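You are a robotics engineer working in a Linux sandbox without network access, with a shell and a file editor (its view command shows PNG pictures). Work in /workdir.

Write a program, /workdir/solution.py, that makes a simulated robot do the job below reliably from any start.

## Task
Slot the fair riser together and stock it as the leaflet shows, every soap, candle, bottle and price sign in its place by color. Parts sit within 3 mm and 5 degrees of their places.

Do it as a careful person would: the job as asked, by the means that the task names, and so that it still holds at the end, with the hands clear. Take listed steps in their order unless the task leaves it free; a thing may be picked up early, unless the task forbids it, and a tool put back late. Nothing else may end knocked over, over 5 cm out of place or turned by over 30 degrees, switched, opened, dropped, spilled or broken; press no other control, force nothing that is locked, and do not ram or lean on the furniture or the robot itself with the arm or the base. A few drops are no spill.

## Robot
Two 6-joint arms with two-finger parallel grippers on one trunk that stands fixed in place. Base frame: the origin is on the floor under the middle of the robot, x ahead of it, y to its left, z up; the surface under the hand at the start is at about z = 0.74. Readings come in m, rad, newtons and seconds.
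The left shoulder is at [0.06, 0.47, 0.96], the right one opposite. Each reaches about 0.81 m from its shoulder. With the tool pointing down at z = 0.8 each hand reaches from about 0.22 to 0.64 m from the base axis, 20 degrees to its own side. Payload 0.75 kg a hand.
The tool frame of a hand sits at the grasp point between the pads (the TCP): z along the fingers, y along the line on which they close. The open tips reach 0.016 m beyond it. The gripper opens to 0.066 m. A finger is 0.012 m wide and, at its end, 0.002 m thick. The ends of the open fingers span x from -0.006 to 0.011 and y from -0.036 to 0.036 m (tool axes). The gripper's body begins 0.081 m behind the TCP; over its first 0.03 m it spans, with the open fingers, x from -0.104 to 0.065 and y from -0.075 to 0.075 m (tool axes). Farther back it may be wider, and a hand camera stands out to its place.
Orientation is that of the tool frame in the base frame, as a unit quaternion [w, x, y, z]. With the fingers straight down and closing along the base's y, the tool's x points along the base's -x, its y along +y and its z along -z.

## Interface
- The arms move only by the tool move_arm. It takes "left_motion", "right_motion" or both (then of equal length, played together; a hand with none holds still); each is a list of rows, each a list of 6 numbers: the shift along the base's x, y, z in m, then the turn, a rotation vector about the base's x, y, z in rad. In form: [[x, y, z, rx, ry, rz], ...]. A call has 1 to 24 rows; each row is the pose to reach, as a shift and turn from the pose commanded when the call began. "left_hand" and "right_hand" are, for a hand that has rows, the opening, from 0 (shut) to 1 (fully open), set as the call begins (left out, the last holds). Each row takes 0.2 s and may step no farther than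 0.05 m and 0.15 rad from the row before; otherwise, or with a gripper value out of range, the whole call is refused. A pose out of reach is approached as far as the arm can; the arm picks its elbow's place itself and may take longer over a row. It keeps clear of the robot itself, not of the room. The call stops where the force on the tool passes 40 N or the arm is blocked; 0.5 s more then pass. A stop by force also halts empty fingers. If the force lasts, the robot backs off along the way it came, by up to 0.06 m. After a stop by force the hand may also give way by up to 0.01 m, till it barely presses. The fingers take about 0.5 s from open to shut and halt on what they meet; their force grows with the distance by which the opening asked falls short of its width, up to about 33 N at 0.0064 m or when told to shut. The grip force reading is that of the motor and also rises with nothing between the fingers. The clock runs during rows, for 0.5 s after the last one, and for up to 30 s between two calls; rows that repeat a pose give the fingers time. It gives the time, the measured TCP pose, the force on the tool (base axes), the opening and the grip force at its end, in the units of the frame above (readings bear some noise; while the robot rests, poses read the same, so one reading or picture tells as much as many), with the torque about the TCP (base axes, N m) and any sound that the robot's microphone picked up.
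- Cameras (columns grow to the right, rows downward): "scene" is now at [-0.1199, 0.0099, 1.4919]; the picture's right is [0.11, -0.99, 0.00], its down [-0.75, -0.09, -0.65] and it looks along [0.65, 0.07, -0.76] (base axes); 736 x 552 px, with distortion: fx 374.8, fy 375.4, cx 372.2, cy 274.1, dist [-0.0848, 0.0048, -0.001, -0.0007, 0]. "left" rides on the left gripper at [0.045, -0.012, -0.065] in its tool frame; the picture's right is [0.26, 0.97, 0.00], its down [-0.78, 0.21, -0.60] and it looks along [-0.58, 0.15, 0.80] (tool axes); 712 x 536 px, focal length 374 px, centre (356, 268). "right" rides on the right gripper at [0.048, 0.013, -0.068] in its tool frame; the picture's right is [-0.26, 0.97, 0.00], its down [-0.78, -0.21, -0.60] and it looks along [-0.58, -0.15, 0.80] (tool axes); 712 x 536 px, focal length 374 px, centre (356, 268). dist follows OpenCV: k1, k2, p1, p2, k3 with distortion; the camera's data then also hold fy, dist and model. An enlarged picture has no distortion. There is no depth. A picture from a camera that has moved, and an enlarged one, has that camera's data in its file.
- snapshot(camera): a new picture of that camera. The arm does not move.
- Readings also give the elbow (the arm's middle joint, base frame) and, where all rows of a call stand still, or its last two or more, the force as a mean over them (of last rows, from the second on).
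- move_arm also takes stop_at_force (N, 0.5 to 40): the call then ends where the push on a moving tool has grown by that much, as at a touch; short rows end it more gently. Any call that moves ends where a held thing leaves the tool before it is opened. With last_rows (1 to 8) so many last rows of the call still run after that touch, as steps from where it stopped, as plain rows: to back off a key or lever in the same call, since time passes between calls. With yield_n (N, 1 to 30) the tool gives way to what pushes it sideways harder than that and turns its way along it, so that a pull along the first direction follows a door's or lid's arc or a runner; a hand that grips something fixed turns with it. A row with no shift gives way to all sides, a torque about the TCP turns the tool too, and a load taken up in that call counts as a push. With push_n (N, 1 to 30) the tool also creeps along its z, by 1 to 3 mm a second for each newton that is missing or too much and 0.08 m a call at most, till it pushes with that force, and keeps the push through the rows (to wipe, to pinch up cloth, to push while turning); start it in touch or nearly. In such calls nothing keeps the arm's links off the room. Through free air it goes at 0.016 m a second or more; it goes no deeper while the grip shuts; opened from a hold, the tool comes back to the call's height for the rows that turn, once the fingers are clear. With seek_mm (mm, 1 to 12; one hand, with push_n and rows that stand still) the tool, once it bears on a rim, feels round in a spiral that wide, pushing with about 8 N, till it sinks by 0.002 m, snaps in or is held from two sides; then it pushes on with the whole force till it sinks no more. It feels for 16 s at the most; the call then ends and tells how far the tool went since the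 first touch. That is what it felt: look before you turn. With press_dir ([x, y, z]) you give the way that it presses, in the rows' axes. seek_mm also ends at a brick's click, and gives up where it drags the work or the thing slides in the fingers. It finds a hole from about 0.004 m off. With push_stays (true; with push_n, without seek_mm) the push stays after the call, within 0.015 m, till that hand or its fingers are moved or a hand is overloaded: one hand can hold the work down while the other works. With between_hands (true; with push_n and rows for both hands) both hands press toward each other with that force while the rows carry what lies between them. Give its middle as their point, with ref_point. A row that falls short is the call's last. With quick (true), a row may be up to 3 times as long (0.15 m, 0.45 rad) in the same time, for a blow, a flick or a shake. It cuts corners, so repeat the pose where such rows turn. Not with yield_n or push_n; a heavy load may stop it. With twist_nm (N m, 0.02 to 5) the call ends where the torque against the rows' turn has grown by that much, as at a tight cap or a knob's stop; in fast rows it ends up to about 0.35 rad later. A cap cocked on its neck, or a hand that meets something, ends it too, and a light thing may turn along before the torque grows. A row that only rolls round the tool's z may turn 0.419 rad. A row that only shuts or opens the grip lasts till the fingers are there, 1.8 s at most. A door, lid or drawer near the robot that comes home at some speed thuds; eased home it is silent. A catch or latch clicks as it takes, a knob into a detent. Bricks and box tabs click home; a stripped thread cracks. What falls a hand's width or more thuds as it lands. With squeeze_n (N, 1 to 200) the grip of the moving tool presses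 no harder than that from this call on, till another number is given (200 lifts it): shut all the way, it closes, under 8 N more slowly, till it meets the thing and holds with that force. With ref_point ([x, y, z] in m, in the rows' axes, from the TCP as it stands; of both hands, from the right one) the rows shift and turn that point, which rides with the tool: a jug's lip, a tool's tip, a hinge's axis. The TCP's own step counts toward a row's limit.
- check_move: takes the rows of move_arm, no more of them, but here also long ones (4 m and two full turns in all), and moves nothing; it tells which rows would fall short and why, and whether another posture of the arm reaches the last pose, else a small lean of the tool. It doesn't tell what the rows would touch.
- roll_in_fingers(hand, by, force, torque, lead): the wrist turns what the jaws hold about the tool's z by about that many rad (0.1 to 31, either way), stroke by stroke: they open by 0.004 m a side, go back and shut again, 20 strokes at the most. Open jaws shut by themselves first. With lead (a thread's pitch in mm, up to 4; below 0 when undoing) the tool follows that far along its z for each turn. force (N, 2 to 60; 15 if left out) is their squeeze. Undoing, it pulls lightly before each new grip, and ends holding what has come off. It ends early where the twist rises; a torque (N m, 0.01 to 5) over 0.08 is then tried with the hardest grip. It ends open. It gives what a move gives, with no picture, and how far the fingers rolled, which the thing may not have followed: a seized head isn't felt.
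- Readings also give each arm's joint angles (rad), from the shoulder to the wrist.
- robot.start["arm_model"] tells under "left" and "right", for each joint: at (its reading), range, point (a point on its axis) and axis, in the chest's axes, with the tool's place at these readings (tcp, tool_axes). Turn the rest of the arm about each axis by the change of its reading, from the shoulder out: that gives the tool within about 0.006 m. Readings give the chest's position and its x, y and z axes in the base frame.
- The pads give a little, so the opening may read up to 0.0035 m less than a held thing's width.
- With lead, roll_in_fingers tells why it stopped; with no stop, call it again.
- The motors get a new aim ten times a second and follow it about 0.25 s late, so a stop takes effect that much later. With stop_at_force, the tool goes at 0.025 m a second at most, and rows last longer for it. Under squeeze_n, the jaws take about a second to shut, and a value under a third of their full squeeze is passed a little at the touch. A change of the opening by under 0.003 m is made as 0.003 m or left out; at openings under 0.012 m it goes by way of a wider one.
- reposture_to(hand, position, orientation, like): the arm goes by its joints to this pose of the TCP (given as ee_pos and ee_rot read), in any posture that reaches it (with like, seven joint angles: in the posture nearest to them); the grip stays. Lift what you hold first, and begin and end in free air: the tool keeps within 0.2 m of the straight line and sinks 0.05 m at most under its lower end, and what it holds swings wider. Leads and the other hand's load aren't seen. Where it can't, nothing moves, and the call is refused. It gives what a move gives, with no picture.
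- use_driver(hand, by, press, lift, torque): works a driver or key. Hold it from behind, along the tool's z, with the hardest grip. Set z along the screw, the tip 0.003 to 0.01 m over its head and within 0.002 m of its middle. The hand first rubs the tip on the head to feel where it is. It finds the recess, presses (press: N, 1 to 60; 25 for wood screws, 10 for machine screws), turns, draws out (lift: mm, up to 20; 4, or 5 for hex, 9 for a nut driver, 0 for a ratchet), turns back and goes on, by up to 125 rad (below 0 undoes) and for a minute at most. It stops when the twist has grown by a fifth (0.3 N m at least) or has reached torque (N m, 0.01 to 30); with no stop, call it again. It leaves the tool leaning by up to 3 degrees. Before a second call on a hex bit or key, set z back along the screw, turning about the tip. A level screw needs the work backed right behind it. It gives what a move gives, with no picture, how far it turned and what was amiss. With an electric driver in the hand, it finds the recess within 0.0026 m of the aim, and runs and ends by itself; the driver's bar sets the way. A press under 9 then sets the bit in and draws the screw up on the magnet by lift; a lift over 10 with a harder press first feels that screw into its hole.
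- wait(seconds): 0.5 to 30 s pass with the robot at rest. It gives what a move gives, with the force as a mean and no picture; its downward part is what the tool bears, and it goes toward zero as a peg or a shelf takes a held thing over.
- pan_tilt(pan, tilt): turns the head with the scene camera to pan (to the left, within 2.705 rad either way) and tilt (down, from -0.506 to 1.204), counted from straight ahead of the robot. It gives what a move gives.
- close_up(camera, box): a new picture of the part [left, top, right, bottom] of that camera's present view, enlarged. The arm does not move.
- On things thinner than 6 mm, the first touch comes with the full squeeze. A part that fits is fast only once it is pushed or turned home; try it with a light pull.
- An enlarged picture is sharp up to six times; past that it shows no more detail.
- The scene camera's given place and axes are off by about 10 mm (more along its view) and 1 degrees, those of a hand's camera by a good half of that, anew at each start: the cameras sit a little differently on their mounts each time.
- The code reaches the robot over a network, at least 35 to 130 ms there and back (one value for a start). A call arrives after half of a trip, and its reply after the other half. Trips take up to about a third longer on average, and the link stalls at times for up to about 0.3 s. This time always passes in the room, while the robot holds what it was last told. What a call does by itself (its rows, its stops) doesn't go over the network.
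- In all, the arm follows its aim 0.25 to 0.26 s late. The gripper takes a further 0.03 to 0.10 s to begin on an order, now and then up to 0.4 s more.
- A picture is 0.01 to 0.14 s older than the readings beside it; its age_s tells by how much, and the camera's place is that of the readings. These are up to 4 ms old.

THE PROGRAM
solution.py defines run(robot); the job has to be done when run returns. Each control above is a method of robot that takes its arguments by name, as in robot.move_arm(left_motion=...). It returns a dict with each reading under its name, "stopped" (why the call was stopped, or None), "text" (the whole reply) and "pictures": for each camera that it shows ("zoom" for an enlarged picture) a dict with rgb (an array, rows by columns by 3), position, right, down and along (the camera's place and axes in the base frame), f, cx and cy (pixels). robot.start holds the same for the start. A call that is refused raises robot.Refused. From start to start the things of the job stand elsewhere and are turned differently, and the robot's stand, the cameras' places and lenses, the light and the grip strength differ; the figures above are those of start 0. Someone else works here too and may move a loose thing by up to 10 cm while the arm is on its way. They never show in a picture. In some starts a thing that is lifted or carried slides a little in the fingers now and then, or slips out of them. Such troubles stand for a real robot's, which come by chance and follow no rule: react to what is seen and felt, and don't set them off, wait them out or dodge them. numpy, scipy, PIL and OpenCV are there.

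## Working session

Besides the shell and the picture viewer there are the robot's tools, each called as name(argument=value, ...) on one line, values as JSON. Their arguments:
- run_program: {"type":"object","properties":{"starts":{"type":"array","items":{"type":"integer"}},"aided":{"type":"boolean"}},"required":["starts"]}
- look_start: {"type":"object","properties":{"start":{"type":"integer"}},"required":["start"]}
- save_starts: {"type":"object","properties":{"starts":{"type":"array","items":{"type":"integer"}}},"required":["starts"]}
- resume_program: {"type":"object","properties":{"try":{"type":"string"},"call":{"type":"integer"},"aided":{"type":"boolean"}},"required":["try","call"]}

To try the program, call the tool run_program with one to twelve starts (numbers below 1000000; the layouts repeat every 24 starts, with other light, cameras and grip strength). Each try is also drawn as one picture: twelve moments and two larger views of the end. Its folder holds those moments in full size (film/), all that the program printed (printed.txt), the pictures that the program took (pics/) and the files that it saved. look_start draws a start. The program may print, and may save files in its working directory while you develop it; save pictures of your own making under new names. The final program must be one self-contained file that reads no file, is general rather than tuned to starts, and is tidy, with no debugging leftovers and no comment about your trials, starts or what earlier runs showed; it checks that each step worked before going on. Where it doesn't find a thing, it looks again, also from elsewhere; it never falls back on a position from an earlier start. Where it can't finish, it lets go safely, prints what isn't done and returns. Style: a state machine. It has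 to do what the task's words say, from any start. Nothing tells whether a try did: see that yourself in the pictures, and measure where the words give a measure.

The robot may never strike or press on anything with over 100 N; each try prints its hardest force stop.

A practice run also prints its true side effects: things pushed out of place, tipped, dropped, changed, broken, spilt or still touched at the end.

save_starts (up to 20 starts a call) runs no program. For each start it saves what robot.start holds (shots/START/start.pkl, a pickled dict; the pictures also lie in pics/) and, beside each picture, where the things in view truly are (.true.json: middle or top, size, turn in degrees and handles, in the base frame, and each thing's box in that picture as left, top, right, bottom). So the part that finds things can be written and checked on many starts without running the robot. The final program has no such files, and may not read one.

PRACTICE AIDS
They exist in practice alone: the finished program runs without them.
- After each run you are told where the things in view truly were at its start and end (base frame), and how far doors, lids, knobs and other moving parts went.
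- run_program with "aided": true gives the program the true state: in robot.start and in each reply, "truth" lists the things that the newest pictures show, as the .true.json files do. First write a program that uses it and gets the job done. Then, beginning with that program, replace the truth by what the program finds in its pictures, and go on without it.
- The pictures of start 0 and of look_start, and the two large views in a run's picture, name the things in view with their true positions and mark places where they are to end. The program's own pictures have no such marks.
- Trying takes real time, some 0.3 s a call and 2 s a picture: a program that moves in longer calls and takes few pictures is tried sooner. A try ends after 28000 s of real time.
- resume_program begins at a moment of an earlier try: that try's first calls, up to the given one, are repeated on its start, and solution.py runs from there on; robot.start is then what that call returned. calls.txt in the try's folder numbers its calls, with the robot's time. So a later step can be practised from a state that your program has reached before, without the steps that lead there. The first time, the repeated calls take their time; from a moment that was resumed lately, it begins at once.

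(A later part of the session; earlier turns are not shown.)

```bash
cd /workdir/dev; cat src/h_workplace.py src/i_planning.py
```

```text
# ---------------------------------------------------------------- what stands where

PARKED = {"left": frame([0.36, 0.40, 1.17], [0.35, -0.1, -1], LEFT),
          "right": frame([0.33, -0.27, 1.2], [0.35, 0.2, -1], LEFT)}
PANORAMA_FOCAL = 900
SURE_MARK, LEAST_MARK = 0.3, 0.06


class Thing(Body):
    """A part of the kit, which belongs at `seat` in the frame of `support` and may wait in one of `slots`.

    It enters `depth` millimetres and is let go `drop` millimetres short of that.
    """

    def __init__(self, name, shape, support=None, seat=None, depth=0, slots=(), drop=0):
        super().__init__(name, shape)
        self.support, self.seat, self.slots = support, seat, slots
        self.depth, self.drop = depth * MM, drop * MM
        self.mark = 0
        self.seated = False


def kit():
    """The parts in the order of the leaflet's steps."""
    base = Thing("base", base_shape())
    side = side_shape()
    things = [base] + [Thing(f"{name} side", side, base, place(0, y, 3), 11, RACK_SLOTS)
                       for name, y in (("left", 136), ("right", -136))]
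    shelves = {goods: Thing(f"{goods} shelf", shelf_shape(goods), base, place(x, 0, z + 3, -90), 12)
               for goods, (x, z) in STEPS.items()}
    things += shelves.values()
    things.append(Thing("header", header_shape(), base, place(111, 0, 186, 90), 42, RACK_SLOTS))
    things.append(Thing("rail", rail_shape(), base, place(-111, 0, 14, 90), 25, RACK_SLOTS, drop=7))
    for goods, shape in (("bottle", bottle_shape), ("candle", candle_shape), ("soap", soap_shape)):
        things += [Thing(f"{colour} {goods}", shape(colour), shelves[goods], place(x, 0, POCKET_FLOOR), 5)
                   for colour, x in zip(COLOURS[goods], POCKETS_X)]
    return things + [Thing(f"{colour} sign", sign_shape(colour), shelves[goods], place(SIGN_X, 0, SIGN_FLOOR),
                           12 - SIGN_FLOOR, HOLDER_SLOTS) for goods, colour in SIGN_COLOURS.items()]


def wrong_way_round(view, thing, bodies):
    """Whether the view shows the thing's lettering where it should be blank, or blank where it should be lettered."""
    if thing.shape.lettering is None:
        return False
    area, normal = thing.shape.lettering
    spots = np.random.default_rng(0).uniform(area.min(0), area.max(0), (400, 3))
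    vote = 0
    for sign, half_turn in zip((1, -1), HALF_TURNS):
        points, outward = apply(thing.pose @ half_turn, spots), (thing.pose @ half_turn)[:3, :3] @ normal
        shown = view.shows(points + MM * outward, bodies)
        if shown.mean() > 0.6 and unit(view.eye - thing.centre) @ outward > 0.3:
            dark, light = np.percentile(sample(view.smooth, view.project(points[shown])[0][None]).mean(2), (4, 96))
            vote += sign * (1 - dark / light - 0.25)
    return vote < -0.08


class Workplace:
    """The bench and the things on it, as the cameras have shown them."""

    def __init__(self, rig):
        self.rig = rig
        self.bench = Body("bench", bench_shape(), pose([0.5, 0.14, TRAY_TOP]))
        self.room = Body("room", room_shape(), self.bench.pose)
        self.things = kit()
        self.base, self.sides = self.things[0], self.things[1:3]

    def known(self, but=None):
        return [thing for thing in self.things if thing.pose is not None and thing is not but]

    def riser(self):
        return [self.base] + [thing for thing in self.things if thing.seated]

    def obstacles(self, arm, but=None):
        return self.known(but) + [self.bench, self.room, self.rig.deck] + self.rig.other(arm).bodies()

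    def seat_of(self, thing):
        """Where the thing belongs; what spans the two sides is set by them."""
        seat = thing.support.pose @ thing.seat
        if thing.support is self.base and thing not in self.sides:
            left, right = (apply(side.pose, thing.seat[:3, 3] - UP * side.seat[2, 3]) for side in self.sides)
            seat = pose((left + right) / 2, align(self.base.pose[:3, 1], unit(left - right)) @ seat[:3, :3])
        return seat

    def panorama(self):
        """The whole table, stitched from three enlarged pictures."""
        tiles = [self.rig.view(corners(0.2, 0.78, y - 0.2, y + 0.2, 0.74, 0.8)) for y in (0.58, 0.15, -0.28)]
        bounds = np.vstack([(np.array([(0, 0), tile.size]) - tile.centre) / tile.focal for tile in tiles])
        centre, size = -bounds.min(0) * PANORAMA_FOCAL, (np.ptp(bounds, axis=0) * PANORAMA_FOCAL).astype(int)
        rgb = np.zeros((*size[::-1], 3), np.uint8)
        for tile in tiles:
            scale = PANORAMA_FOCAL / tile.focal
            cv2.warpAffine(tile.rgb, np.c_[scale * np.eye(2), centre - scale * tile.centre], size, rgb,
                           borderMode=cv2.BORDER_TRANSPARENT)
        picture = {"rgb": rgb, "f": PANORAMA_FOCAL, "cx": centre[0] + 0.5, "cy": centre[1] + 0.5}
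        return View(picture, self.rig.head, self.rig.bodies())

    def find_bench(self, view):
        """Finds the tray with its rack, and from it the head camera's true pose."""
        finder, shape, given = Finder(view, self.bench, self.room, []), self.bench.shape, view.pose
        finder.prepare(shape, finder.covered(view.screens))
        x, y, yaw = finder.random.uniform((0.3, -0.2, -0.07), (0.7, 0.45, 0.07), (20000, 3)).T
        turns = about(2, yaw)
        guesses = finder.breed(shape, lambda _: TRAY_TOP + shape.box[:, 2].min(), turns, np.c_[x, y, 0 * x] + turns @ shape.centre)
        results, both = [], [self.bench, self.room]
        for guess in guesses[:3] * 2:
            self.bench.pose, self.room.pose, view.pose = guess, guess, given
            for shift in (12, 5):
                unknowns = [Unknown(bodies, guess[:3, 3], doubt((shift, shift, 0), (0, 0, shift * share)))
                            for bodies, share in ((both, 0.25), ([self.room], 0.06))]
                fit = Fit([view], both, both, unknowns + [Unknown([view], view.eye, doubt(10, 0.9))], len(results))
            results.append((fit.score()[0], self.bench.pose, self.room.pose, view.pose))
        score, self.bench.pose, self.room.pose, view.pose = max(results, key=lambda result: result[0])
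        if score < 0.3:
            raise Setback("the tray is not in view")
        self.rig.head = view.pose

    def seek(self, view, things):
        """Searches the view for things; a find replaces a less sure one."""
        finder = Finder(view, self.bench, self.room, self.known())
        for thing in sorted(things, key=lambda t: (not t.shape.bears_things, -t.shape.radius.round(1), np.ptp(t.shape.box[:, 2]))):
            others = self.known(but=thing)
            slots = [self.bench.pose @ slot for slot in thing.slots]
            guesses = [slot @ half_turn for slot in slots for half_turn in HALF_TURNS
                       if all(np.linalg.norm(slot[:3, 3] - other.pose[:3, 3]) > 15 * MM for other in others)]
            mark, found = finder.best_of(thing, guesses, others)
            if mark < LEAST_MARK * 2:
                mark, found = max((mark, found), finder.search(thing, others), key=lambda result: result[0])
            if mark > max(thing.mark, LEAST_MARK):
                if wrong_way_round(view, found, others):
                    found = finder.best_of(thing, [found.pose @ HALF_TURNS[1]], others)[1] or found
                thing.pose, thing.doubt, thing.mark = found.pose, found.doubt + doubt((2.5, 2.5, 0.5), (0.3, 0.3, 1)), mark

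    def observe(self, views, loose=(), least=0.35, tries=2):
        """Fits the arms, the riser and the loose things to the views; None if the first of those doesn't match."""
        loose = list(loose)
        arms = [arm for arm in self.rig.arms if arm.load in loose or any(view.arm is arm for view in views)]
        marks = [thing for thing in self.known() if thing in loose or thing.mark > SURE_MARK and thing.shape.radius > 0.1]
        for seed in range(tries):
            of_arms = [arm.unknown(views) for arm in arms]
            of_things = [Unknown(self.riser(), self.base.centre, self.base.doubt)] if self.base in marks else []
            of_things += [Unknown([thing], thing.centre, thing.doubt) for thing in marks
                          if thing is not self.base and (thing in loose or not thing.seated and not thing.slots)]
            unknowns = of_arms + of_things + [Unknown([view], view.eye, doubt(1, 0.1)) for view in views if not view.arm]
            before = {member: member.pose for unknown in unknowns for member in unknown.members}
            fit = Fit(views, marks + [self.bench], self.known() + [self.bench], unknowns, seed)
            if fit.score(*loose[:1])[0] >= least:
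                for arm, unknown in zip(arms, of_arms):
                    arm.learn(unknown)
                for unknown in of_things:
                    unknown.members[0].doubt = unknown.covariance + doubt((0.2, 0.2, 0.05), (0.02, 0.02, 0.05))
                return fit
            for member, old_pose in before.items():
                member.pose = old_pose
        return None


# ---------------------------------------------------------------- planning

PINCH_POINT = np.array([3, 0, 8]) * MM
STAND_OFF = 60 * MM
PICK_SPARE, RELEASE_SPARE = 14 * MM, 6 * MM
JOINT_LEVERS = np.array([0.5, 0.5, 0.35, 0.15, 0.2, 0.12])
RANDOM = np.random.default_rng(0)


def backed(tools, distance):
    """Tool poses drawn back along the fingers."""
    return tools @ pose(-UP * distance)


def poses_from(positions, rotations):
    result = np.tile(np.eye(4), (len(positions), 1, 1))
    result[:, :3, 3], result[:, :3, :3] = positions, rotations
    return result


def crowding(gaps, least, scale):
    """A cost that grows as gaps get narrow and is infinite under the least."""
    return np.where(gaps > least, 3 * np.exp((least - gaps).clip(max=0) / scale), np.inf)


def lever_cost(shape, tool):
    """A cost for the thing's weight turning it between the pads."""
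    lever = np.linalg.norm(np.cross(apply(tool, PINCH_POINT) - shape.centre, tool[:3, 1]))
    return lever / 0.1 + (lever / 0.07) ** 3


class Holds:
    """Ways to hold a thing: tool poses in its frame, the widths between the fingers, and costs."""

    def __init__(self, tools, widths, costs):
        self.tools, self.widths, self.costs = np.array(tools), np.array(widths), np.array(costs)

    def __len__(self):
        return len(self.costs)

    def __iter__(self):
        return (self[[i]] for i in range(len(self)))

    def __getitem__(self, index):
        return Holds(self.tools[index], self.widths[index], self.costs[index])

    def plus(self, costs):
        return Holds(self.tools, self.widths, self.costs + costs)

    def all_round(self, shape):
        """The same holds for each of the shape's symmetries."""
        count = len(shape.symmetries)
        return Holds((shape.symmetries[:, None] @ self.tools).reshape(-1, 4, 4),
                     np.tile(self.widths, count), np.tile(self.costs, count))

    def best(self, count, shuffle=0.0):
        order = np.argsort(self.costs + shuffle * RANDOM.random(len(self)))
        return self[order[:min(count, np.isfinite(self.costs).sum())]]

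    def openings(self, spare):
        return np.minimum(self.widths + spare, FULL_OPENING)


@cache
def holds_of(shape, side):
    """All holds in which the hand itself keeps clear of the shape."""
    rows = []
    for (point, axis, width, cost), sign, angle in itertools.product(shape.pinches, (-1, 1), range(0, 360, 15)):
        tool = frame(point, turn(axis * angle * DEG) @ np.roll(axis, 1), sign * axis) @ pose(-PINCH_POINT)
        rows.append((tool, width, cost + lever_cost(shape, tool)))
    holds, alone = Holds(*zip(*rows)), [Body("thing", shape, np.eye(4))]
    gaps = [clearance(*hand_points(side, backed(holds.tools, back), holds.openings(PICK_SPARE) + 0.01), alone)
            for back in np.linspace(0, STAND_OFF, 4)]
    return holds.plus(crowding(np.min(gaps, 0), 4 * MM, 2 * MM)).best(len(holds))


class Planner:
    """Chooses holds, meeting places for the two hands, viewpoints and paths."""

    def __init__(self, workplace):
        self.workplace, self.rig = workplace, workplace.rig

    def fixtures(self, thing):
        return self.workplace.known(but=thing) + [self.workplace.bench, self.workplace.room, self.rig.deck]

    def stroke_costs(self, arm, tools, openings, shifts, bodies):
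        """The costs of working at tool poses: coming and going along the fingers, and making the shifts."""
        costs = np.zeros(len(tools))
        for back, shift in [(b, 0 * UP) for b in np.linspace(0, STAND_OFF, 4)] + [(0, s) for s in shifts]:
            live = np.nonzero(np.isfinite(costs))[0]
            q = arm.joints_for(pose(shift) @ backed(tools[live], back))
            cost = strain(q)
            within = np.isfinite(cost)
            cost[within] += crowding(arm.gaps(q[within], openings[live][within], bodies, enough=0.012), MM, 2.5 * MM)
            costs[live] = np.maximum(costs[live], cost)
        return costs

    def pick_costs(self, arm, thing, holds):
        return self.stroke_costs(arm, thing.pose @ holds.tools, holds.openings(PICK_SPARE),
                                 [UP * lift_of(thing) * share for share in (0.5, 1)], self.fixtures(thing))

    def seat_costs(self, arm, thing, holds):
        """The cost of seating the thing from each hold, for each of its symmetries."""
        every = holds.all_round(thing.shape)
        costs = self.stroke_costs(arm, pose(UP * thing.drop) @ self.workplace.seat_of(thing) @ every.tools, every.openings(RELEASE_SPARE),
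                                  [UP * (thing.depth + 5 * MM - thing.drop), self.entry_of(thing) - UP * thing.drop], self.fixtures(thing))
        return costs.reshape(-1, len(holds))

    def entry_of(self, thing):
        """The shift from the thing's seat to where it is first brought."""
        return UP * (thing.depth + 25 * MM) - self.workplace.base.pose[:3, 0] * 12 * MM

    def seating_holds(self, thing):
        """For each arm, all holds with the cost of seating the thing from them."""
        holds = {arm: holds_of(thing.shape, arm.side) for arm in self.rig.arms}
        return {arm: each.plus(self.seat_costs(arm, thing, each).min(0)).all_round(thing.shape) for arm, each in holds.items()}

    def choose_pick(self, thing, seating):
        """The arm and the hold to pick the thing up with, so that it needs the least passing on."""
        picks, options = {}, []
        for arm in self.rig.arms:
            holds = holds_of(thing.shape, arm.side).all_round(thing.shape)
            picks[arm] = holds.plus(self.pick_costs(arm, thing, holds))
            direct = picks[arm].plus(seating[arm].costs).best(1)
            options += [(direct.costs[0], arm, direct)] if direct else []
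        for least, tries, transfer in self.transfers(thing):
            if any(option[0] < least for option in options):
                break
            for arm in picks:
                onward = ((hold, transfer(thing, arm, hold, seating)) for hold in picks[arm].best(tries, shuffle=2))
                options += [(hold.costs[0] + found[0], arm, hold)
                            for hold, found in itertools.islice((pair for pair in onward if pair[1]), 2)]
        if not options:
            raise Setback(f"no way to pick up the {thing.name}")
        return min(options, key=lambda option: option[0])

    def transfers(self, thing):
        """The ways to change the hold on a thing, best first: their least cost, and how many holds to try."""
        ways = [(6, 24, self.choose_handover), (12, 8, partial(self.choose_handover, handovers=2))]
        return [(6, 6, self.choose_set_down)] * thing.shape.stands_alone + ways

    def choose_set_down(self, thing, arm, held, seating):
        """The cost, no hold, and a free place at which to set the thing down so that a hand can seat it."""
        shape, bench, bodies = thing.shape, self.workplace.bench, self.fixtures(thing)
        centres = apply(bench.pose, RANDOM.uniform((-0.19, -0.42, 0), (0.12, 0.42, 0), (6000, 3)))
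        turns = about(2, RANDOM.uniform(0, 2 * np.pi, len(centres)))
        poses = poses_from(centres, turns) @ shape.symmetries[np.argmax(shape.symmetries[:, 2, 2] * held.tools[0, 2, 2] < 0)]
        boxes = shape.box @ poses[:, :3, :3].swapaxes(1, 2) + poses[:, None, :3, 3]
        poses[:, 2, 3] += TRAY_TOP - boxes[..., 2].min(1)
        level = (abs(Ground(bench, self.workplace.known(but=thing)).height(boxes) - TRAY_TOP) < MM).all(1)
        poses = poses[level & (strain(arm.joints_for(poses @ held.tools)) < 2)][:600]
        points = shape.probes @ poses[:, :3, :3].swapaxes(1, 2) + poses[:, None, :3, 3]
        points[..., 2] = points[..., 2].clip(TRAY_TOP + 19 * MM)
        poses = poses[clearance(points, 0, bodies) > 18 * MM][:150]
        costs = self.stroke_costs(arm, poses @ held.tools, held.openings(PICK_SPARE).repeat(len(poses)), [UP * 0.03], bodies)
        poses, costs = poses[costs < 4], costs[costs < 4]
        onward = np.full(len(poses), np.inf)
        for taker, takes in seating.items():
            takes = takes.best(60, shuffle=1.5)
            tools = poses[:, None] @ takes.tools
            rough = strain(taker.joints_for(tools)) + takes.costs + costs[:, None] + RANDOM.random(tools.shape[:2])
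            which, take = np.unravel_index(np.argsort(rough, None)[:500], rough.shape)
            picking = self.stroke_costs(taker, tools[which, take], takes.openings(PICK_SPARE)[take], [UP * 0.03], bodies)
            np.minimum.at(onward, which, picking + takes.costs[take])
        costs += onward
        return (3 + costs.min(), None, poses[costs.argmin()]) if np.isfinite(costs).any() else None

    def choose_handover(self, thing, giver, held, seating, handovers=1):
        """The cost, the other hand's hold and the thing's pose for the first of so many handovers."""
        taker = self.rig.other(giver)
        takes = seating[taker] if handovers == 1 else holds_of(thing.shape, taker.side).all_round(thing.shape)
        takes = takes.best(300, shuffle=3)
        hand = hand_bodies(giver.side, held.tools[0], held.openings(RELEASE_SPARE)[0])
        for back, away in [(b, 0) for b in np.linspace(0, STAND_OFF, 4)] + [(0, 0.02), (0, 0.04)]:
            tools = pose(held.tools[0, :3, 2] * away) @ backed(takes.tools, back)
            gaps = clearance(*hand_points(taker.side, tools, takes.openings(PICK_SPARE)), hand, 0.04)
            takes = takes.plus(crowding(gaps, 5 * MM, 8 * MM) / 3).best(300)
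        takes = takes.plus(1 + takes.tools[:, :3, 2] @ held.tools[0, :3, 2]).best(4, shuffle=handovers - 0.7)
        for take in takes:
            rest = self.choose_handover(thing, taker, take, seating, handovers - 1) if handovers > 1 else (0,)
            meeting = rest and self.choose_meeting(thing, giver, held, take)
            if meeting:
                return 2 + take.costs[0] + rest[0] + meeting[0], take, meeting[1]
        return None

    def choose_meeting(self, thing, giver, held, take):
        """A pose of the thing, low over the table, at which both arms can hold it: cost and pose."""
        taker, shape = self.rig.other(giver), thing.shape
        front = self.workplace.bench.pose[0, 3] - 0.15
        centres = RANDOM.uniform((front, -0.12, 0.86), (front + 0.12, 0.12, 1.12), (2500, 3))
        turns = Rotation.random(len(centres), random_state=RANDOM)
        for round_ in range(3):
            poses = poses_from(centres - turns.apply(shape.centre), turns.as_matrix())
            q = [arm.joints_for(poses @ backed(hold.tools, back))
                 for arm, hold in ((giver, held), (taker, take)) for back in (0, STAND_OFF)]
            costs = sum(map(strain, q)) / 2 + 4 * (centres[:, 2] - 0.86)
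            for hold in (held, take):
                tools = poses @ hold.tools
                costs += 15 * abs((np.cross(centres - tools[:, :3, 3], UP) * tools[:, :3, 1]).sum(1))
            order = np.argsort(costs)[:min(40, np.isfinite(costs).sum())]
            if not len(order):
                return None
            if round_ < 2:
                parents = np.repeat(order[:20], 25)
                turns = Rotation.from_rotvec(RANDOM.normal(0, 0.2, (len(parents), 3))) * turns[parents]
                centres = centres[parents] + RANDOM.normal(0, 0.02, (len(parents), 3)) * (0.3, 1, 1)
        bodies = self.fixtures(thing)
        gaps = [arm.gaps(joints[order], FULL_OPENING, bodies) for arm, joints in zip((giver, giver, taker, taker), q)]
        gaps.append(clearance(shape.probes @ poses[order, :3, :3].swapaxes(1, 2) + poses[order, None, :3, 3], 0, bodies, 0.03))
        for i in order[np.min(gaps, 0) > 0.025][:5]:
            carried = [Body(thing.name, shape, poses[i])]
            if all(arm.gaps(mine[[i]], 0, other.bodies(theirs[i])[3:], enough=0.04)[0] > 0.03
                   and clearance(apply(poses[i], shape.probes)[None], 0, arm.bodies(mine[i])[3:])[0] > 0.015
                   for arm, mine, other, theirs in ((giver, q[0], taker, q[2]), (taker, q[2], giver, q[0]))):
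                return costs[i], poses[i]
        return None

    def choose_viewpoint(self, arm, points, distance, cost_of=lambda directions: 0):
        """A posture from which the arm's camera sees the points well."""
        bodies, target = self.workplace.obstacles(arm), points.mean(0)
        turns = Rotation.random(5000, random_state=RANDOM).as_matrix()
        turns = turns[turns[:, 2, 2] < 0]
        directions = turns @ unit([0, -0.25, 1])
        eyes = target - directions * distance * RANDOM.uniform(0.9, 1.4, (len(turns), 1))
        q = arm.joints_for(poses_from(eyes, turns) @ inverse(arm.mount))
        costs = strain(q) + cost_of(directions) + np.linalg.norm(eyes - target, axis=1) / distance
        costs += np.linalg.norm((q - arm.q) * JOINT_LEVERS, axis=1)
        order = np.argsort(costs)[:min(150, np.isfinite(costs).sum())]
        order = order[arm.gaps(q[order], FULL_OPENING, bodies, enough=0.05) > 0.04][:30]
        if not len(order):
            return None
        unseen = [hidden(eyes[i], points, bodies).mean() + hidden(self.rig.head[:3, 3], points, arm.bodies(q[i])).mean() / 2
                  for i in order]
        return q[order[np.argmin(costs[order] + 6 * np.array(unseen))]]

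    def find_path(self, arm, goal):
        """Postures that lead the arm and its load to the goal, as clear of everything as may be."""
        bodies, ends = self.workplace.obstacles(arm, but=arm.load), np.array([arm.q, goal])
        raised = arm.joints_for(np.concatenate([pose([-back, 0, up]) @ arm.tool_at(ends)
                                                for up in (0.04, 0.1, 0.2) for back in (0, 0.08)]))
        mixes = RANDOM.dirichlet(np.full(len(raised), 0.15), 90) @ raised
        nodes = np.vstack([ends, raised, mixes + RANDOM.normal(0, 0.07, mixes.shape) / JOINT_LEVERS])
        nodes = nodes[np.isfinite(strain(nodes)) | (np.arange(len(nodes)) < 2)]
        end_gaps = arm.gaps(ends, arm.opening, bodies, arm.load)

        def apart(a, b):
            return np.linalg.norm((a[:, None] - b) * JOINT_LEVERS, axis=2)

        for margin, widening in ((0.025, 0.2), (0.012, 0.06), (0.005, 0)):
            def free(q):
                wanted = (end_gaps - 2 * MM + widening * apart(q, ends)).min(1).clip(max=margin)
                return arm.gaps(q, arm.opening, bodies, arm.load) > wanted

            lengths, checked = apart(nodes, nodes) + 0.03, set()
            for attempt in range(60):
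                before = shortest_path(lengths, "D", indices=1, return_predecessors=True)[1]
                route = [0]
                while route[-1] > 1 or len(route) == 1:
                    route.append(before[route[-1]])
                if route[-1] < 0:
                    break
                for i, j in zip(route, route[1:]):
                    if (i, j) not in checked and not free(np.linspace(nodes[i], nodes[j], int(lengths[i, j] / 0.012))).all():
                        lengths[i, j] = lengths[j, i] = 0
                        break
                    checked.add((i, j))
                else:
                    return np.repeat(nodes[route[1:]], 2, 0)
                if not attempt:
                    blocked = ~free(nodes)
                    lengths[blocked] = lengths[:, blocked] = 0
        raise Setback(f"no free path for the {arm.side} arm")


def lift_of(thing):
    return (45 if thing.slots or thing.seated else 30) * MM
```

```bash
cd /workdir/dev; cat src/j_job.py harness.py build.py dv.py
```

```text
# ---------------------------------------------------------------- the job

def misfit(thing, goal):
    """How far the thing's lower corners lie sideways from where the goal would put them."""
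    foot = thing.shape.box[::2]
    return np.linalg.norm((apply(thing.pose, foot) - apply(goal, foot))[:, :2], axis=1).max()


def grip_doubt(arm, shift, tilt):
    """The doubt about a held thing, which can slide and turn between the pads but hardly otherwise."""
    both = np.kron(np.eye(2), arm.pose[:3, :3])
    about_pads = doubt((shift, 0.5, shift), (1.2, tilt, 1.2))
    lever = np.eye(6)
    lever[:3, 3:] = np.cross(arm.load.centre - apply(arm.pose, PINCH_POINT), np.eye(3))
    return lever @ both @ about_pads @ both.T @ lever.T


class Job:
    """The state machine: each state does one step, checks it, and returns the next state."""

    def __init__(self, robot):
        self.rig = Rig(robot)
        self.workplace = Workplace(self.rig)
        self.planner = Planner(self.workplace)
        self.thing = self.arm = self.hold = self.seating = self.goal = None
        self.setbacks = 0

    def run(self, state):
        while state:
            try:
                state = self.enter(state)
            except Setback as setback:
                print(f"{state.__name__}: {setback}")
                state = self.recover

    def enter(self, state):
        return state()

    # ---- moves and looks that the states share

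    def travel(self, arm, q):
        if abs(q - arm.q).max() > 0.04:
            arm.follow(self.planner.find_path(arm, q))

    def park(self, arm):
        self.travel(arm, solve_joints(arm.side, PARKED[arm.side]))

    def look_from(self, arm, points, distance, **preference):
        """Takes the arm's camera to where it sees the points; None if it can't get there."""
        q = self.planner.choose_viewpoint(arm, points, distance, **preference)
        if q is None:
            return None
        if arm.opening < FULL_OPENING - 3 * MM:
            arm.set_opening(FULL_OPENING)
        self.travel(arm, q)
        return self.rig.view(arm=arm)

    def measure_load(self):
        """Finds how the held thing lies over its seat."""
        arm, thing, workplace = self.arm, self.thing, self.workplace
        points = np.vstack([thing.box, apply(workplace.seat_of(thing), thing.shape.box)])
        points = (points[:, None] + corners(-1, 1, -1, 1, -1, 1) * 0.015).reshape(-1, 3)
        views = [self.rig.view(points), self.rig.view(arm=arm)]
        supports = workplace.sides if thing.support is workplace.base else [thing.support]
        if not workplace.observe(views, [thing] + [s for s in supports if s.seated and thing not in workplace.sides], 0.3):
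            raise Setback(f"the {thing.name} is not seen in the hand")

    # ---- states

    def survey(self):
        for arm in self.rig.arms:
            arm.jump(solve_joints(arm.side, PARKED[arm.side]))
        self.rig.turn_head(0.1, 0.88)
        view = self.workplace.panorama()
        self.workplace.find_bench(view)
        self.workplace.seek(view, self.workplace.things)
        return self.calibrate

    def calibrate(self):
        """Each hand looks over its half of the table, which shows its arm's flaws and what the head can't see."""
        workplace = self.workplace
        for arm, spots in zip(self.rig.arms, (((-150, 60), (0, 330)), ((0, -190), (30, -400)))):
            for spot in (None, *spots):
                if spot:
                    view = self.look_from(arm, apply(workplace.bench.pose @ place(*spot), corners(-1, 1, -1, 1, 0, 1) * 0.05), 0.27)
                else:
                    arm.follow([arm.q + 0.03, arm.q], rest=2)
                    view = self.rig.view(arm=arm)
                if view and workplace.observe([view], least=0.45, tries=5):
                    workplace.seek(view, [thing for thing in workplace.things if thing.mark < SURE_MARK])
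            self.park(arm)
        return self.choose

    def choose(self):
        self.thing = next((thing for thing in self.workplace.things[1:] if not thing.seated), None)
        return self.thing and self.plan

    def plan(self):
        self.seating = self.planner.seating_holds(self.thing)
        _, self.arm, self.hold = self.planner.choose_pick(self.thing, self.seating)
        self.park(self.rig.other(self.arm))
        return self.approach

    def approach(self):
        """Brings the hand before the thing and checks with its camera where the thing is."""
        arm, thing = self.arm, self.thing
        arm.set_opening(self.hold.openings(PICK_SPARE)[0])
        self.travel(arm, arm.joints_for(backed(thing.pose @ self.hold.tools[0], STAND_OFF)))
        if not self.workplace.observe([self.rig.view(arm=arm)], [thing]):
            raise Setback(f"the {thing.name} is not where it was")
        return self.grasp

    def grasp(self):
        arm, thing, giver = self.arm, self.thing, self.rig.other(self.arm)
        tool = thing.pose @ self.hold.tools[0]
        arm.glide(backed(tool, STAND_OFF * 0.8), backed(tool, 0.022))
        arm.glide(tool, pace=0.25)
        arm.set_opening(0)
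        if not -4 * MM < arm.opening - self.hold.widths[0] < 2.5 * MM:
            raise Setback(f"the fingers have missed the {thing.name}")
        grip = inverse(arm.pose) @ thing.pose
        pinch = apply(grip @ self.hold.tools[0], PINCH_POINT)
        squaring = pose(pinch * (1, 0, 1), align((grip @ self.hold.tools[0])[:3, 1], LEFT)) @ pose(-pinch)
        thing.pose = arm.pose @ squaring @ grip
        arm.hold(thing)
        thing.doubt = grip_doubt(arm, 2, 2.5)
        if giver.load:
            self.let_go(giver)
            self.park(giver)
        else:
            arm.glide(shifted(arm.pose, UP * lift_of(thing)), pace=0.3, rest=0, free=False)
        return self.route

    def let_go(self, arm):
        arm.hold(None)
        arm.set_opening(arm.opening + RELEASE_SPARE + 2 * MM)
        arm.glide(backed(arm.pose, STAND_OFF), pace=0.35, rest=0, free=False)

    def route(self):
        """Takes the thing to its seat if this hold allows it, else to where it can be taken anew."""
        arm, thing = self.arm, self.thing
        held = Holds([inverse(arm.grip)], self.hold.widths, [0])
        costs = self.planner.seat_costs(arm, thing, held)[:, 0]
        if costs.min() + 2 * lever_cost(thing.shape, held.tools[0]) < 10:
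            thing.pose = thing.pose @ inverse(thing.shape.symmetries[costs.argmin()])
            arm.hold(thing)
            return self.bring
        for _, _, transfer in self.planner.transfers(thing):
            found = transfer(thing, arm, held, self.seating) or transfer(thing, arm, held, self.seating)
            if found:
                _, self.hold, self.goal = found
                return self.hand_over if self.hold else self.set_down
        raise Setback(f"no way to pass the {thing.name} on")

    def hand_over(self):
        self.travel(self.arm, self.arm.joints_for(self.goal @ inverse(self.arm.grip)))
        self.arm = self.rig.other(self.arm)
        return self.approach

    def set_down(self):
        arm, thing = self.arm, self.thing
        tool = self.goal @ inverse(arm.grip)
        self.travel(arm, arm.joints_for(shifted(tool, UP * 0.03)))
        arm.glide(shifted(tool, UP * 0.012), pace=0.25)
        arm.glide(shifted(tool, -UP * MM), pace=0.12, free=False)
        self.let_go(arm)
        thing.pose, thing.doubt = self.goal, doubt((2.5, 2.5, 0.5), (0.4, 0.4, 3))
        return self.plan

    def bring(self):
        arm, thing = self.arm, self.thing
        entry = shifted(self.workplace.seat_of(thing), self.planner.entry_of(thing))
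        self.travel(arm, arm.joints_for(entry @ inverse(arm.grip)))
        thing.doubt = grip_doubt(arm, 2.5, 3)
        self.measure_load()
        return self.align

    def align(self):
        """Holds the thing just over its seat till the cameras show it in line."""
        arm, thing = self.arm, self.thing
        for _ in range(4):
            goal = shifted(self.workplace.seat_of(thing), UP * (thing.depth + 4 * MM))
            for _ in range(3):
                tool = goal @ inverse(arm.grip)
                arm.glide(shifted(tool, UP * 14 * MM), tool, pace=0.2, rest=3)
                if misfit(thing, goal) < 0.4 * MM:
                    break
            thing.doubt = thing.doubt + grip_doubt(arm, 0.5, 0.5) / 10
            self.measure_load()
            if misfit(thing, self.workplace.seat_of(thing)) < 0.5 * MM:
                break
        return self.insert

    def insert(self):
        arm, thing = self.arm, self.thing
        seat = self.workplace.seat_of(thing)
        for height in (thing.depth - 3 * MM, thing.drop):
            arm.glide(shifted(seat, UP * height) @ inverse(arm.grip), pace=0.1, rest=3, free=False)
        thing.doubt = grip_doubt(arm, 2.5, 3)
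        self.measure_load()
        if np.linalg.norm(thing.box - UP * thing.drop - apply(self.workplace.seat_of(thing), thing.shape.box), axis=1)[::2].max() > 3 * MM:
            arm.glide(shifted(seat, UP * (thing.depth + 12 * MM)) @ inverse(arm.grip), pace=0.2)
            self.setbacks += 1
            return self.align if self.setbacks < 12 else None
        return self.release

    def release(self):
        arm, thing = self.arm, self.thing
        self.let_go(arm)
        thing.pose, thing.seated = self.workplace.seat_of(thing), True
        thing.doubt = doubt((0.45, 0.45, 0.15), (0.15, 0.15, 0.2))
        return self.choose

    def recover(self):
        return None


def run(robot):
    job = Job(robot)
    job.run(job.survey)


# ================= development harness (not part of the final program)
import pickle, sys, time, types, os, io
np.set_printoptions(precision=2, suppress=True, linewidth=220)
class Dev: t = 0; n = 0; cpu = 0; log = []; pic = 0; job = None; reply = None
def say(*a): print('[%4d %5.0f]' % (Dev.n, Dev.t), *a, flush=True)
def mm(d): return '(' + ' '.join('%.1f' % (v * 1e3) for v in d[:3]) + ' |' + ' '.join('%.1f' % (v / DEG) for v in d[3:]) + ')'
def draw(v, things, bodies):
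    im = v.rgb.copy()
    for t in things:
        for u in v.project(apply(t.pose, t.shape.edges[visible_edges(v, t, bodies, 5), 0]))[0]: cv2.circle(im, (int(round(u[0])), int(round(u[1]))), 0, (255, 0, 255), -1)
    return im
def keep(name, ims):
    h = max(i.shape[0] for i in ims); cv2.imwrite('o%04d_%s.jpg' % (Dev.n, name), np.hstack([np.pad(i, ((0, h - i.shape[0]), (0, 0), (0, 0))) for i in ims])[..., ::-1], [1, 92])
def shapes(w): return dict({t.name: t.shape for t in w.things}, bench=w.bench.shape, room=w.room.shape, deck=DECK_SHAPE, **{'h' + k: v for k, v in HANDS.items()}, **{'f%d' % k: v for k, v in FINGERS.items()}, fa=FOREARM_SHAPE, ua=UPPER_ARM_SHAPE)
def dump(obj, w, path):
    ids = {id(s): k for k, s in shapes(w).items()}; ids[id(w.rig.robot)] = 'robot'; ids[id(w.rig.lenses)] = 'lenses'
    with open(path, 'wb') as f:
        p = pickle.Pickler(f); p.persistent_id = lambda o: ids.get(id(o)); p.dump(obj)
def undump(path, robot=None):
    table = dict(shapes(Workplace(None)), robot=robot, lenses=pickle.load(open(os.path.dirname(path) + '/lenses.pkl', 'rb')))
    u = pickle.Unpickler(open(path, 'rb')); u.persistent_load = table.get; return u.load()
def wrap(cls, name):
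    def deco(f):
        g = getattr(cls, name); h = lambda self, *a, **k: f(g, self, *a, **k); h.__name__ = name; setattr(cls, name, h)
    return deco
@wrap(Rig, 'call')
def _(g, self, name, **k):
    r = g(self, name, **k); Dev.n += 1; Dev.t = r.get('time', Dev.t)
    if 'time' in r: Dev.reply = r
    extra = [l for l in r['text'].split('\n') if ':' not in l or not l.startswith(('left_', 'right_', 'chest', 'time', 'head'))]
    if name in ('move_arm', 'reposture_to') and extra: say('TEXT', extra)
    return r
@wrap(Arm, 'follow')
def _(g, self, path, pace=0.8, rest=1, free=True):
    b = self.bias.copy(); q0 = self.q; g(self, path, pace, rest, free)
    Dev.log.append((self.side, q0, path[-1], self.aim, self.q, self.lean.copy(), b, free, rest, self.load and self.load.name))
    if CFG.get('moves'): say('   move', self.side[0], len(path), mm(difference(self.tool_at(path[-1]), self.pose)), 'F', Dev.reply[self.side + '_contact_force'], 'w %.1f' % (self.opening * 1e3), 'lean', self.lean.round(1), 'bias', (self.bias * 1e3).round(0))
@wrap(Workplace, 'observe')
def _(g, self, views, loose=(), *a, **k):
    loose = list(loose); old = {m: m.pose for m in loose + self.rig.arms + [self.base]}; t0 = time.process_time()
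    if CFG.get('fits'):
        rgbs = [v.rgb for v in views]
        for v in views: v.rgb = cv2.imencode('.jpg', v.rgb, [1, 97, cv2.IMWRITE_JPEG_SAMPLING_FACTOR, cv2.IMWRITE_JPEG_SAMPLING_FACTOR_444])[1]; v.__dict__.pop('smooth', 0); v.__dict__.pop('usable', 0)
        dump((self, views, loose, a, k), self, 'f%04d.pkl' % Dev.n)
        for v, r in zip(views, rgbs): v.rgb = r
    fit = g(self, views, loose, *a, **k)
    if fit:
        say('  observe %.1fs' % (time.process_time() - t0), ' '.join('%s:%.2f/%.0f' % ('S' if not v.arm else v.arm.side[0], *fit.score(None, v)) + (' key %.2f/%.0f' % fit.score(loose[0], v) if loose else '') for v in views),
            ' '.join((getattr(m, 'name', None) or m.side) + mm(difference(p, m.pose)) for m, p in old.items() if p is not None and abs(m.pose - p).max() > 2e-4))
        t = loose[0] if loose else None
        if t and t.support and any(a.load is t for a in self.rig.arms) and np.linalg.norm(self.seat_of(t)[:3, 3] - t.pose[:3, 3]) < .1:
            say('     to seat', mm(difference(self.seat_of(t), t.pose)), 'misfit %.2f' % (misfit(t, self.seat_of(t)) * 1e3), 'spread', fit.spread(t, t.support, t.pose[:3, 3]) * 1e3)
    else: say('  observe FAILED')
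    keep('obs', [draw(v, self.known() + [self.bench], self.known() + [self.bench]) for v in views]); return fit
@wrap(Workplace, 'seek')
def _(g, self, view, things):
    things = list(things); g(self, view, things)
    if things: say('  seek', ' '.join('%s %.2f%s' % (''.join(w[:2] for w in t.name.split()), t.mark, ' LY' * int(t.pose is not None and abs(t.pose[2, 2]) < .85)) for t in things)); keep('seek', [draw(view, self.known() + [self.bench], self.known() + [self.bench])])
def holdtxt(t, h): return 'at %s z %s y %s' % ((apply(h.tools[0], PINCH_POINT) * 1e3).round(0), h.tools[0][:3, 2], h.tools[0][:3, 1])
@wrap(Planner, 'choose_pick')
def _(g, self, thing, *a):
    t0 = time.process_time(); r = g(self, thing, *a); say('  pick', r[1].side, 'cost %.1f' % r[0], holdtxt(thing, r[2]), '%.1fs' % (time.process_time() - t0)); return r
@wrap(Job, 'enter')
def _(g, self, state):
    name = state.__name__; Dev.job = self
    dump((self, name, Dev.n, Dev.t), self.workplace, 's%04d_%s.pkl' % (Dev.n, name))
    if name == 'plan' and self.thing.name in CFG.get('stop', ()) or name in CFG.get('stop', ()): return None
    say(name.upper(), self.thing.name if self.thing else '', self.arm.side if self.arm else '', holdtxt(self.thing, self.hold) if name == 'approach' else '', 'cpu %.0f' % time.process_time())
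    return g(self, state)
def run(robot):
    try:
        if CFG.get('resume'):
            job, name, Dev.n, Dev.t = undump(CFG['resume'], robot); name = CFG.get('state', name)
        else: job, name = Job(robot), 'survey'
        pickle.dump({k: dict(p, rgb=np.zeros(p['rgb'].shape[:2] + (0,))) for k, p in job.rig.lenses.items()}, open('lenses.pkl', 'wb'))
        if CFG.get('code'): exec(open(CFG['code']).read(), globals(), ns := dict(job=job)); name = ns.get('name', name)
        if name: job.run(getattr(job, name))
    finally: pickle.dump(Dev.log, open('moves.pkl', 'wb')); say('END cpu %.0f' % time.process_time())
sys.modules['sol'] = types.ModuleType('sol'); sys.modules['sol'].__dict__.update(globals())
import sys,glob
src=''.join(open(f).read() for f in sorted(glob.glob('/workdir/dev/src/*.py')))
if sys.argv[1:]==['final']: out=src
else:
    cfg=eval('dict(%s)'%' '.join(sys.argv[1:]))
    if 'resume' in cfg and not cfg['resume'].endswith('.pkl'):
        r,n=cfg['resume'].split(':'); cfg['resume']=sorted(glob.glob('/workdir/runs/%s/s%04d_%s.pkl'%(r,int(n),cfg.pop('at','*'))),key=__import__('os').path.getmtime)[0]
    out='import os; os.environ["OPENBLAS_NUM_THREADS"]="1"; __name__="sol"; CFG=%r\n'%cfg+src+open('/workdir/dev/harness.py').read(); print(cfg)
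open('/workdir/solution.py','w').write(out)
import os
os.environ.setdefault('OPENBLAS_NUM_THREADS','1')
import sys,glob,pickle,json,time
from PIL import Image
__name__='sol'; CFG={}
for f in sorted(glob.glob('/workdir/dev/src/*.py'))+(['/workdir/dev/harness.py']): exec(compile(open(f).read().split('@wrap(Rig')[0],f,'exec'))
sys.modules['sol']=types.ModuleType('sol'); sys.modules['sol'].__dict__.update(globals())
campose=camera_pose
def load(run): return pickle.load(open(f'/workdir/runs/{run}/log.pkl','rb'))
def state(run,n,at='*'): return undump(sorted(glob.glob('/workdir/runs/%s/s%04d_%s.pkl'%(run,n,at)),key=os.path.getmtime)[0])[0]
def fitcase(run,n):
    w,views,loose,a,k=undump('/workdir/runs/%s/f%04d.pkl'%(run,n))
    for v in views: v.rgb=cv2.imdecode(v.rgb,1)
    return w,views,loose,a,k
def overlay(v,things,bodies=None,k=1,gap=3,screens=False):
    im=cv2.resize(v.rgb,None,fx=k,fy=k,interpolation=cv2.INTER_CUBIC)
    for t in things:
        i=visible_edges(v,t,things if bodies is None else bodies,gap)
        for u,kd in zip((v.project(apply(t.pose,t.shape.edges[i,0]))[0]+0.5)*k-0.5,t.shape.edge_kind[i]): cv2.circle(im,(int(round(u[0])),int(round(u[1]))),0 if k<2 else 1,(255,0,255) if kd!=INNER else (0,0,255),-1)
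    for b in v.screens if screens else ():
        for s in b.shape.solids:
            u,z=v.project(apply(b.pose,s.corners))
            if z.min()>0.005: cv2.polylines(im,[cv2.convexHull((u*k).astype(np.int32))],True,(0,255,0),1)
    return im
def mont(ims,cols,name='a',scale=1):
    ims=[np.array(Image.open(i).convert('RGB')) if isinstance(i,str) else i for i in ims]
    ims=[cv2.resize(i,None,fx=scale,fy=scale,interpolation=cv2.INTER_AREA) for i in ims]
    h=max(i.shape[0] for i in ims); w=max(i.shape[1] for i in ims); W=np.zeros((h*((len(ims)+cols-1)//cols),w*cols,3),np.uint8)
    for k,i in enumerate(ims): W[k//cols*h:k//cols*h+i.shape[0],k%cols*w:k%cols*w+i.shape[1]]=i
    Image.fromarray(W).save(f'/workdir/v/{name}.png')
def truth(st):
    th={}
    for t in json.load(open(f'/workdir/shots/{st%24}/pics/000_scene.true.json'))['things']: th.setdefault(t['name'],[]).append(t)
    return th
def dstitch(pics,f=900,size=(1560,640),aim=(0.47,0.13,0.77)):
    eye=np.array(pics[0]['position']); z=unit(np.array(aim)-eye); T=frame(eye,z,np.cross(z,-LEFT))
    K=np.array([[f,0,size[0]/2-.5],[0,f,size[1]/2-.5],[0,0,1]]); out=np.zeros((size[1],size[0],3),np.uint8)
    for p in pics:
        Kp=np.array([[p['f'],0,p['cx']-.5],[0,p['f'],p['cy']-.5],[0,0,1]]); H=Kp@campose(p)[:3,:3].T@T[:3,:3]@np.linalg.inv(K)
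        cv2.warpPerspective(p['rgb'],H,size,out,cv2.INTER_LINEAR|cv2.WARP_INVERSE_MAP,cv2.BORDER_TRANSPARENT)
    return View(dict(rgb=out,f=f,cx=size[0]/2,cy=size[1]/2),T)
SURV=[1,2,5,6,7,9,12,14,17,19,22,23]
def pano(st):
    _,p=load(f'012_start{st}'); return dstitch([p['t%d'%i] for i in range(4)]),p
```

```bash
cd /workdir/dev; cp /workdir/solution.py /workdir/dev/old_measure.py; python build.py "moves=1, fits=1, stop=['soap shelf']"; ls /workdir /workdir/runs | head -60
```

```text
{'moves': 1, 'fits': 1, 'stop': ['soap shelf']}
/workdir:
dev
pics
runs
shots
solution.py
start0
v

/workdir/runs:
002_start1
004_start0
005_start0
006_start0
007_start0
008_start0
008_start15
008_start3
009_start0
009_start4
010_start0
011_start0
012_start1
012_start12
012_start14
012_start17
012_start19
012_start2
012_start22
012_start23
012_start5
012_start6
012_start7
012_start9
013_start0
```

run_program(starts=[0])

```text
start 0: the program ran to its end; ended at 164 s after 89 calls; force stops 0; side effects: none; picture: runs/014_start0/film.png
truly, at the start (base frame, m): riser base middle [0.5, 0.096, 0.756], turned -90.0 degrees; stepped side middle [0.468, -0.164, 0.861], turned 0.0 degrees; stepped side middle [0.468, -0.201, 0.861], turned 0.0 degrees; front rail middle [0.465, -0.094, 0.762], turned 0.0 degrees; header sign middle [0.465, -0.128, 0.777], turned 0.0 degrees; soap shelf middle [0.465, 0.394, 0.755], turned 0.0 degrees; pink guest soap middle [0.296, 0.039, 0.77], turned 25.0 degrees; green guest soap middle [0.325, 0.181, 0.77], turned -90.0 degrees; purple guest soap middle [0.311, 0.114, 0.77], turned 144.0 degrees; pink price sign middle [0.349, -0.259, 0.771], turned -90.0 degrees; candle shelf middle [0.431, 0.501, 0.755], turned -9.0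 degrees; yellow travel candle middle [0.487, -0.317, 0.766], turned -90.0 degrees; red travel candle middle [0.534, -0.403, 0.757], turned 14.0 degrees; teal travel candle middle [0.402, -0.386, 0.757], turned 162.0 degrees; yellow price sign middle [0.313, -0.259, 0.771], turned -90.0 degrees; bottle shelf middle [0.465, 0.306, 0.755], turned 0.0 degrees
truly, at the end (base frame, m): riser base middle [0.5, 0.096, 0.756], turned -90.0 degrees; stepped side middle [0.5, 0.232, 0.865], turned 0.0 degrees; stepped side middle [0.5, -0.04, 0.865], turned 0.0 degrees; front rail middle [0.465, -0.094, 0.762], turned 0.0 degrees; header sign middle [0.465, -0.128, 0.777], turned 0.0 degrees; soap shelf middle [0.465, 0.394, 0.755], turned 0.0 degrees; pink guest soap middle [0.296, 0.039, 0.77], turned 25.0 degrees; green guest soap middle [0.325, 0.181, 0.77], turned -90.0 degrees; purple guest soap middle [0.311, 0.114, 0.77], turned 144.0 degrees; pink price sign middle [0.349, -0.259, 0.771], turned -90.0 degrees; candle shelf middle [0.431, 0.501, 0.755], turned -9.0 degrees; yellow travel candle middle [0.487, -0.317, 0.766], turned -90.0 degrees; red travel candle middle [0.534, -0.403, 0.757], turned 14.0 degrees; teal travel candle middle [0.402, -0.386, 0.757], turned 162.0 degrees; yellow price sign middle [0.313, -0.259, 0.771], turned -90.0 degrees; bottle shelf middle [0.465, 0.306, 0.755], turned 0.0 degrees
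1.4, 1.4, 2.7] w 7.6 lean [ 1.  1.  1. -1. -1.  1.] bias [-0. -2. -7. -1.  3. -3.]
[  78   148]   observe 0.1s S:0.78/270 key 0.67/69 r:0.84/261 key 0.87/130 right side(-0.0 -0.1 -0.0 |-0.1 0.0 -0.0) right(-0.0 0.0 -0.0 |-0.0 -0.0 0.0)
[  78   148]      to seat (-0.5 -0.4 14.9 |-0.0 0.0 -0.0) misfit 0.70 spread [0.53 0.25 0.42]
[  79   151] TEXT ["right joints allow a turn about the tool's z of: [4.712, -1.222]"]
[  79   151]    move r 4 (-0.4 0.0 -0.3 |-0.2 -0.1 0.3) F [0.4, 0.5, 2.4] w 7.6 lean [ 0.7  1.   1.  -1.  -1.   1. ] bias [ -0.  -1. -11.   3.   6.  -3.]
[  80   153] TEXT ["right joints allow a turn about the tool's z of: [4.712, -1.222]"]
[  80   153]    move r 4 (0.6 0.7 0.4 |-0.1 -0.1 -0.2) F [-0.2, 2.0, 2.5] w 7.6 lean [-0.1  1.   1.  -1.  -1.   1. ] bias [-0. -5. -3.  3. -0. -2.]
[  81   155] TEXT ["right joints allow a turn about the tool's z of: [4.712, -1.222]"]
[  81   155]    move r 4 (0.5 0.2 -0.1 |0.1 0.1 0.0) F [0.4, 1.8, 3.6] w 7.6 lean [-1.  1.  1. -1. -1.  1.] bias [-0. -6.  0. -1. -1.  2.]
[  83   155]   observe 0.1s S:0.78/270 key 0.70/67 r:0.85/262 key 0.87/131 right side(0.2 -0.1 0.0 |0.0 -0.1 -0.1) right(0.1 -0.2 -0.0 |0.0 -0.0 -0.0)
[  83   155]      to seat (0.4 0.1 15.0 |0.1 0.1 -0.1) misfit 0.49 spread [0.48 0.24 0.39]
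[  83   155] INSERT right side right  cpu 11
[  84   157] TEXT ["right joints allow a turn about the tool's z of: [4.712, -1.222]"]
[  84   157]    move r 2 (0.1 -0.2 0.7 |0.2 -0.0 0.1) F [1.1, 4.0, 3.1] w 7.6 lean [ 0.2  1.   1.  -1.  -1.   1. ] bias [-0. -6.  0. -1. -1.  2.]
[  85   159] TEXT ["right joints allow a turn about the tool's z of: [4.712, -1.222]"]
[  85   159]    move r 3 (0.9 0.5 1.8 |0.1 -0.1 0.3) F [-10.1, -14.8, 3.1] w 7.6 lean [ 1.  1. -1. -1. -1.  1.] bias [-0. -6.  0. -1. -1.  2.]
[  87   159]   observe 0.2s S:0.78/246 key 0.69/69 r:0.83/240 key 0.86/129 right side(-0.2 -0.3 0.1 |-0.3 0.0 -0.1) right(-0.1 0.0 -0.1 |-0.0 -0.0 0.0) base(0.2 -0.0 -0.0 |-0.0 -0.0 -0.0)
[  87   159]      to seat (0.8 0.2 1.8 |-0.2 -0.1 0.2) misfit 1.02 spread [0.63 0.24 0.44]
[  87   159] RELEASE right side right  cpu 11
[  88   162] TEXT ["right joints allow a turn about the tool's z of: [4.712, -1.222]"]
[  89   164] TEXT ["right joints allow a turn about the tool's z of: [4.712, -1.222]"]
[  89   164]    move r 5 (0.3 0.7 3.9 |-0.1 -0.3 0.0) F [10.5, 15.4, -4.2] w 15.6 lean [ 1.  -1.   1.  -0.1  1.   1. ] bias [-0. -6.  0. -1. -1.  2.]
[  89   164] CHOOSE right side right  cpu 11
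[  89   164] END cpu 11
```

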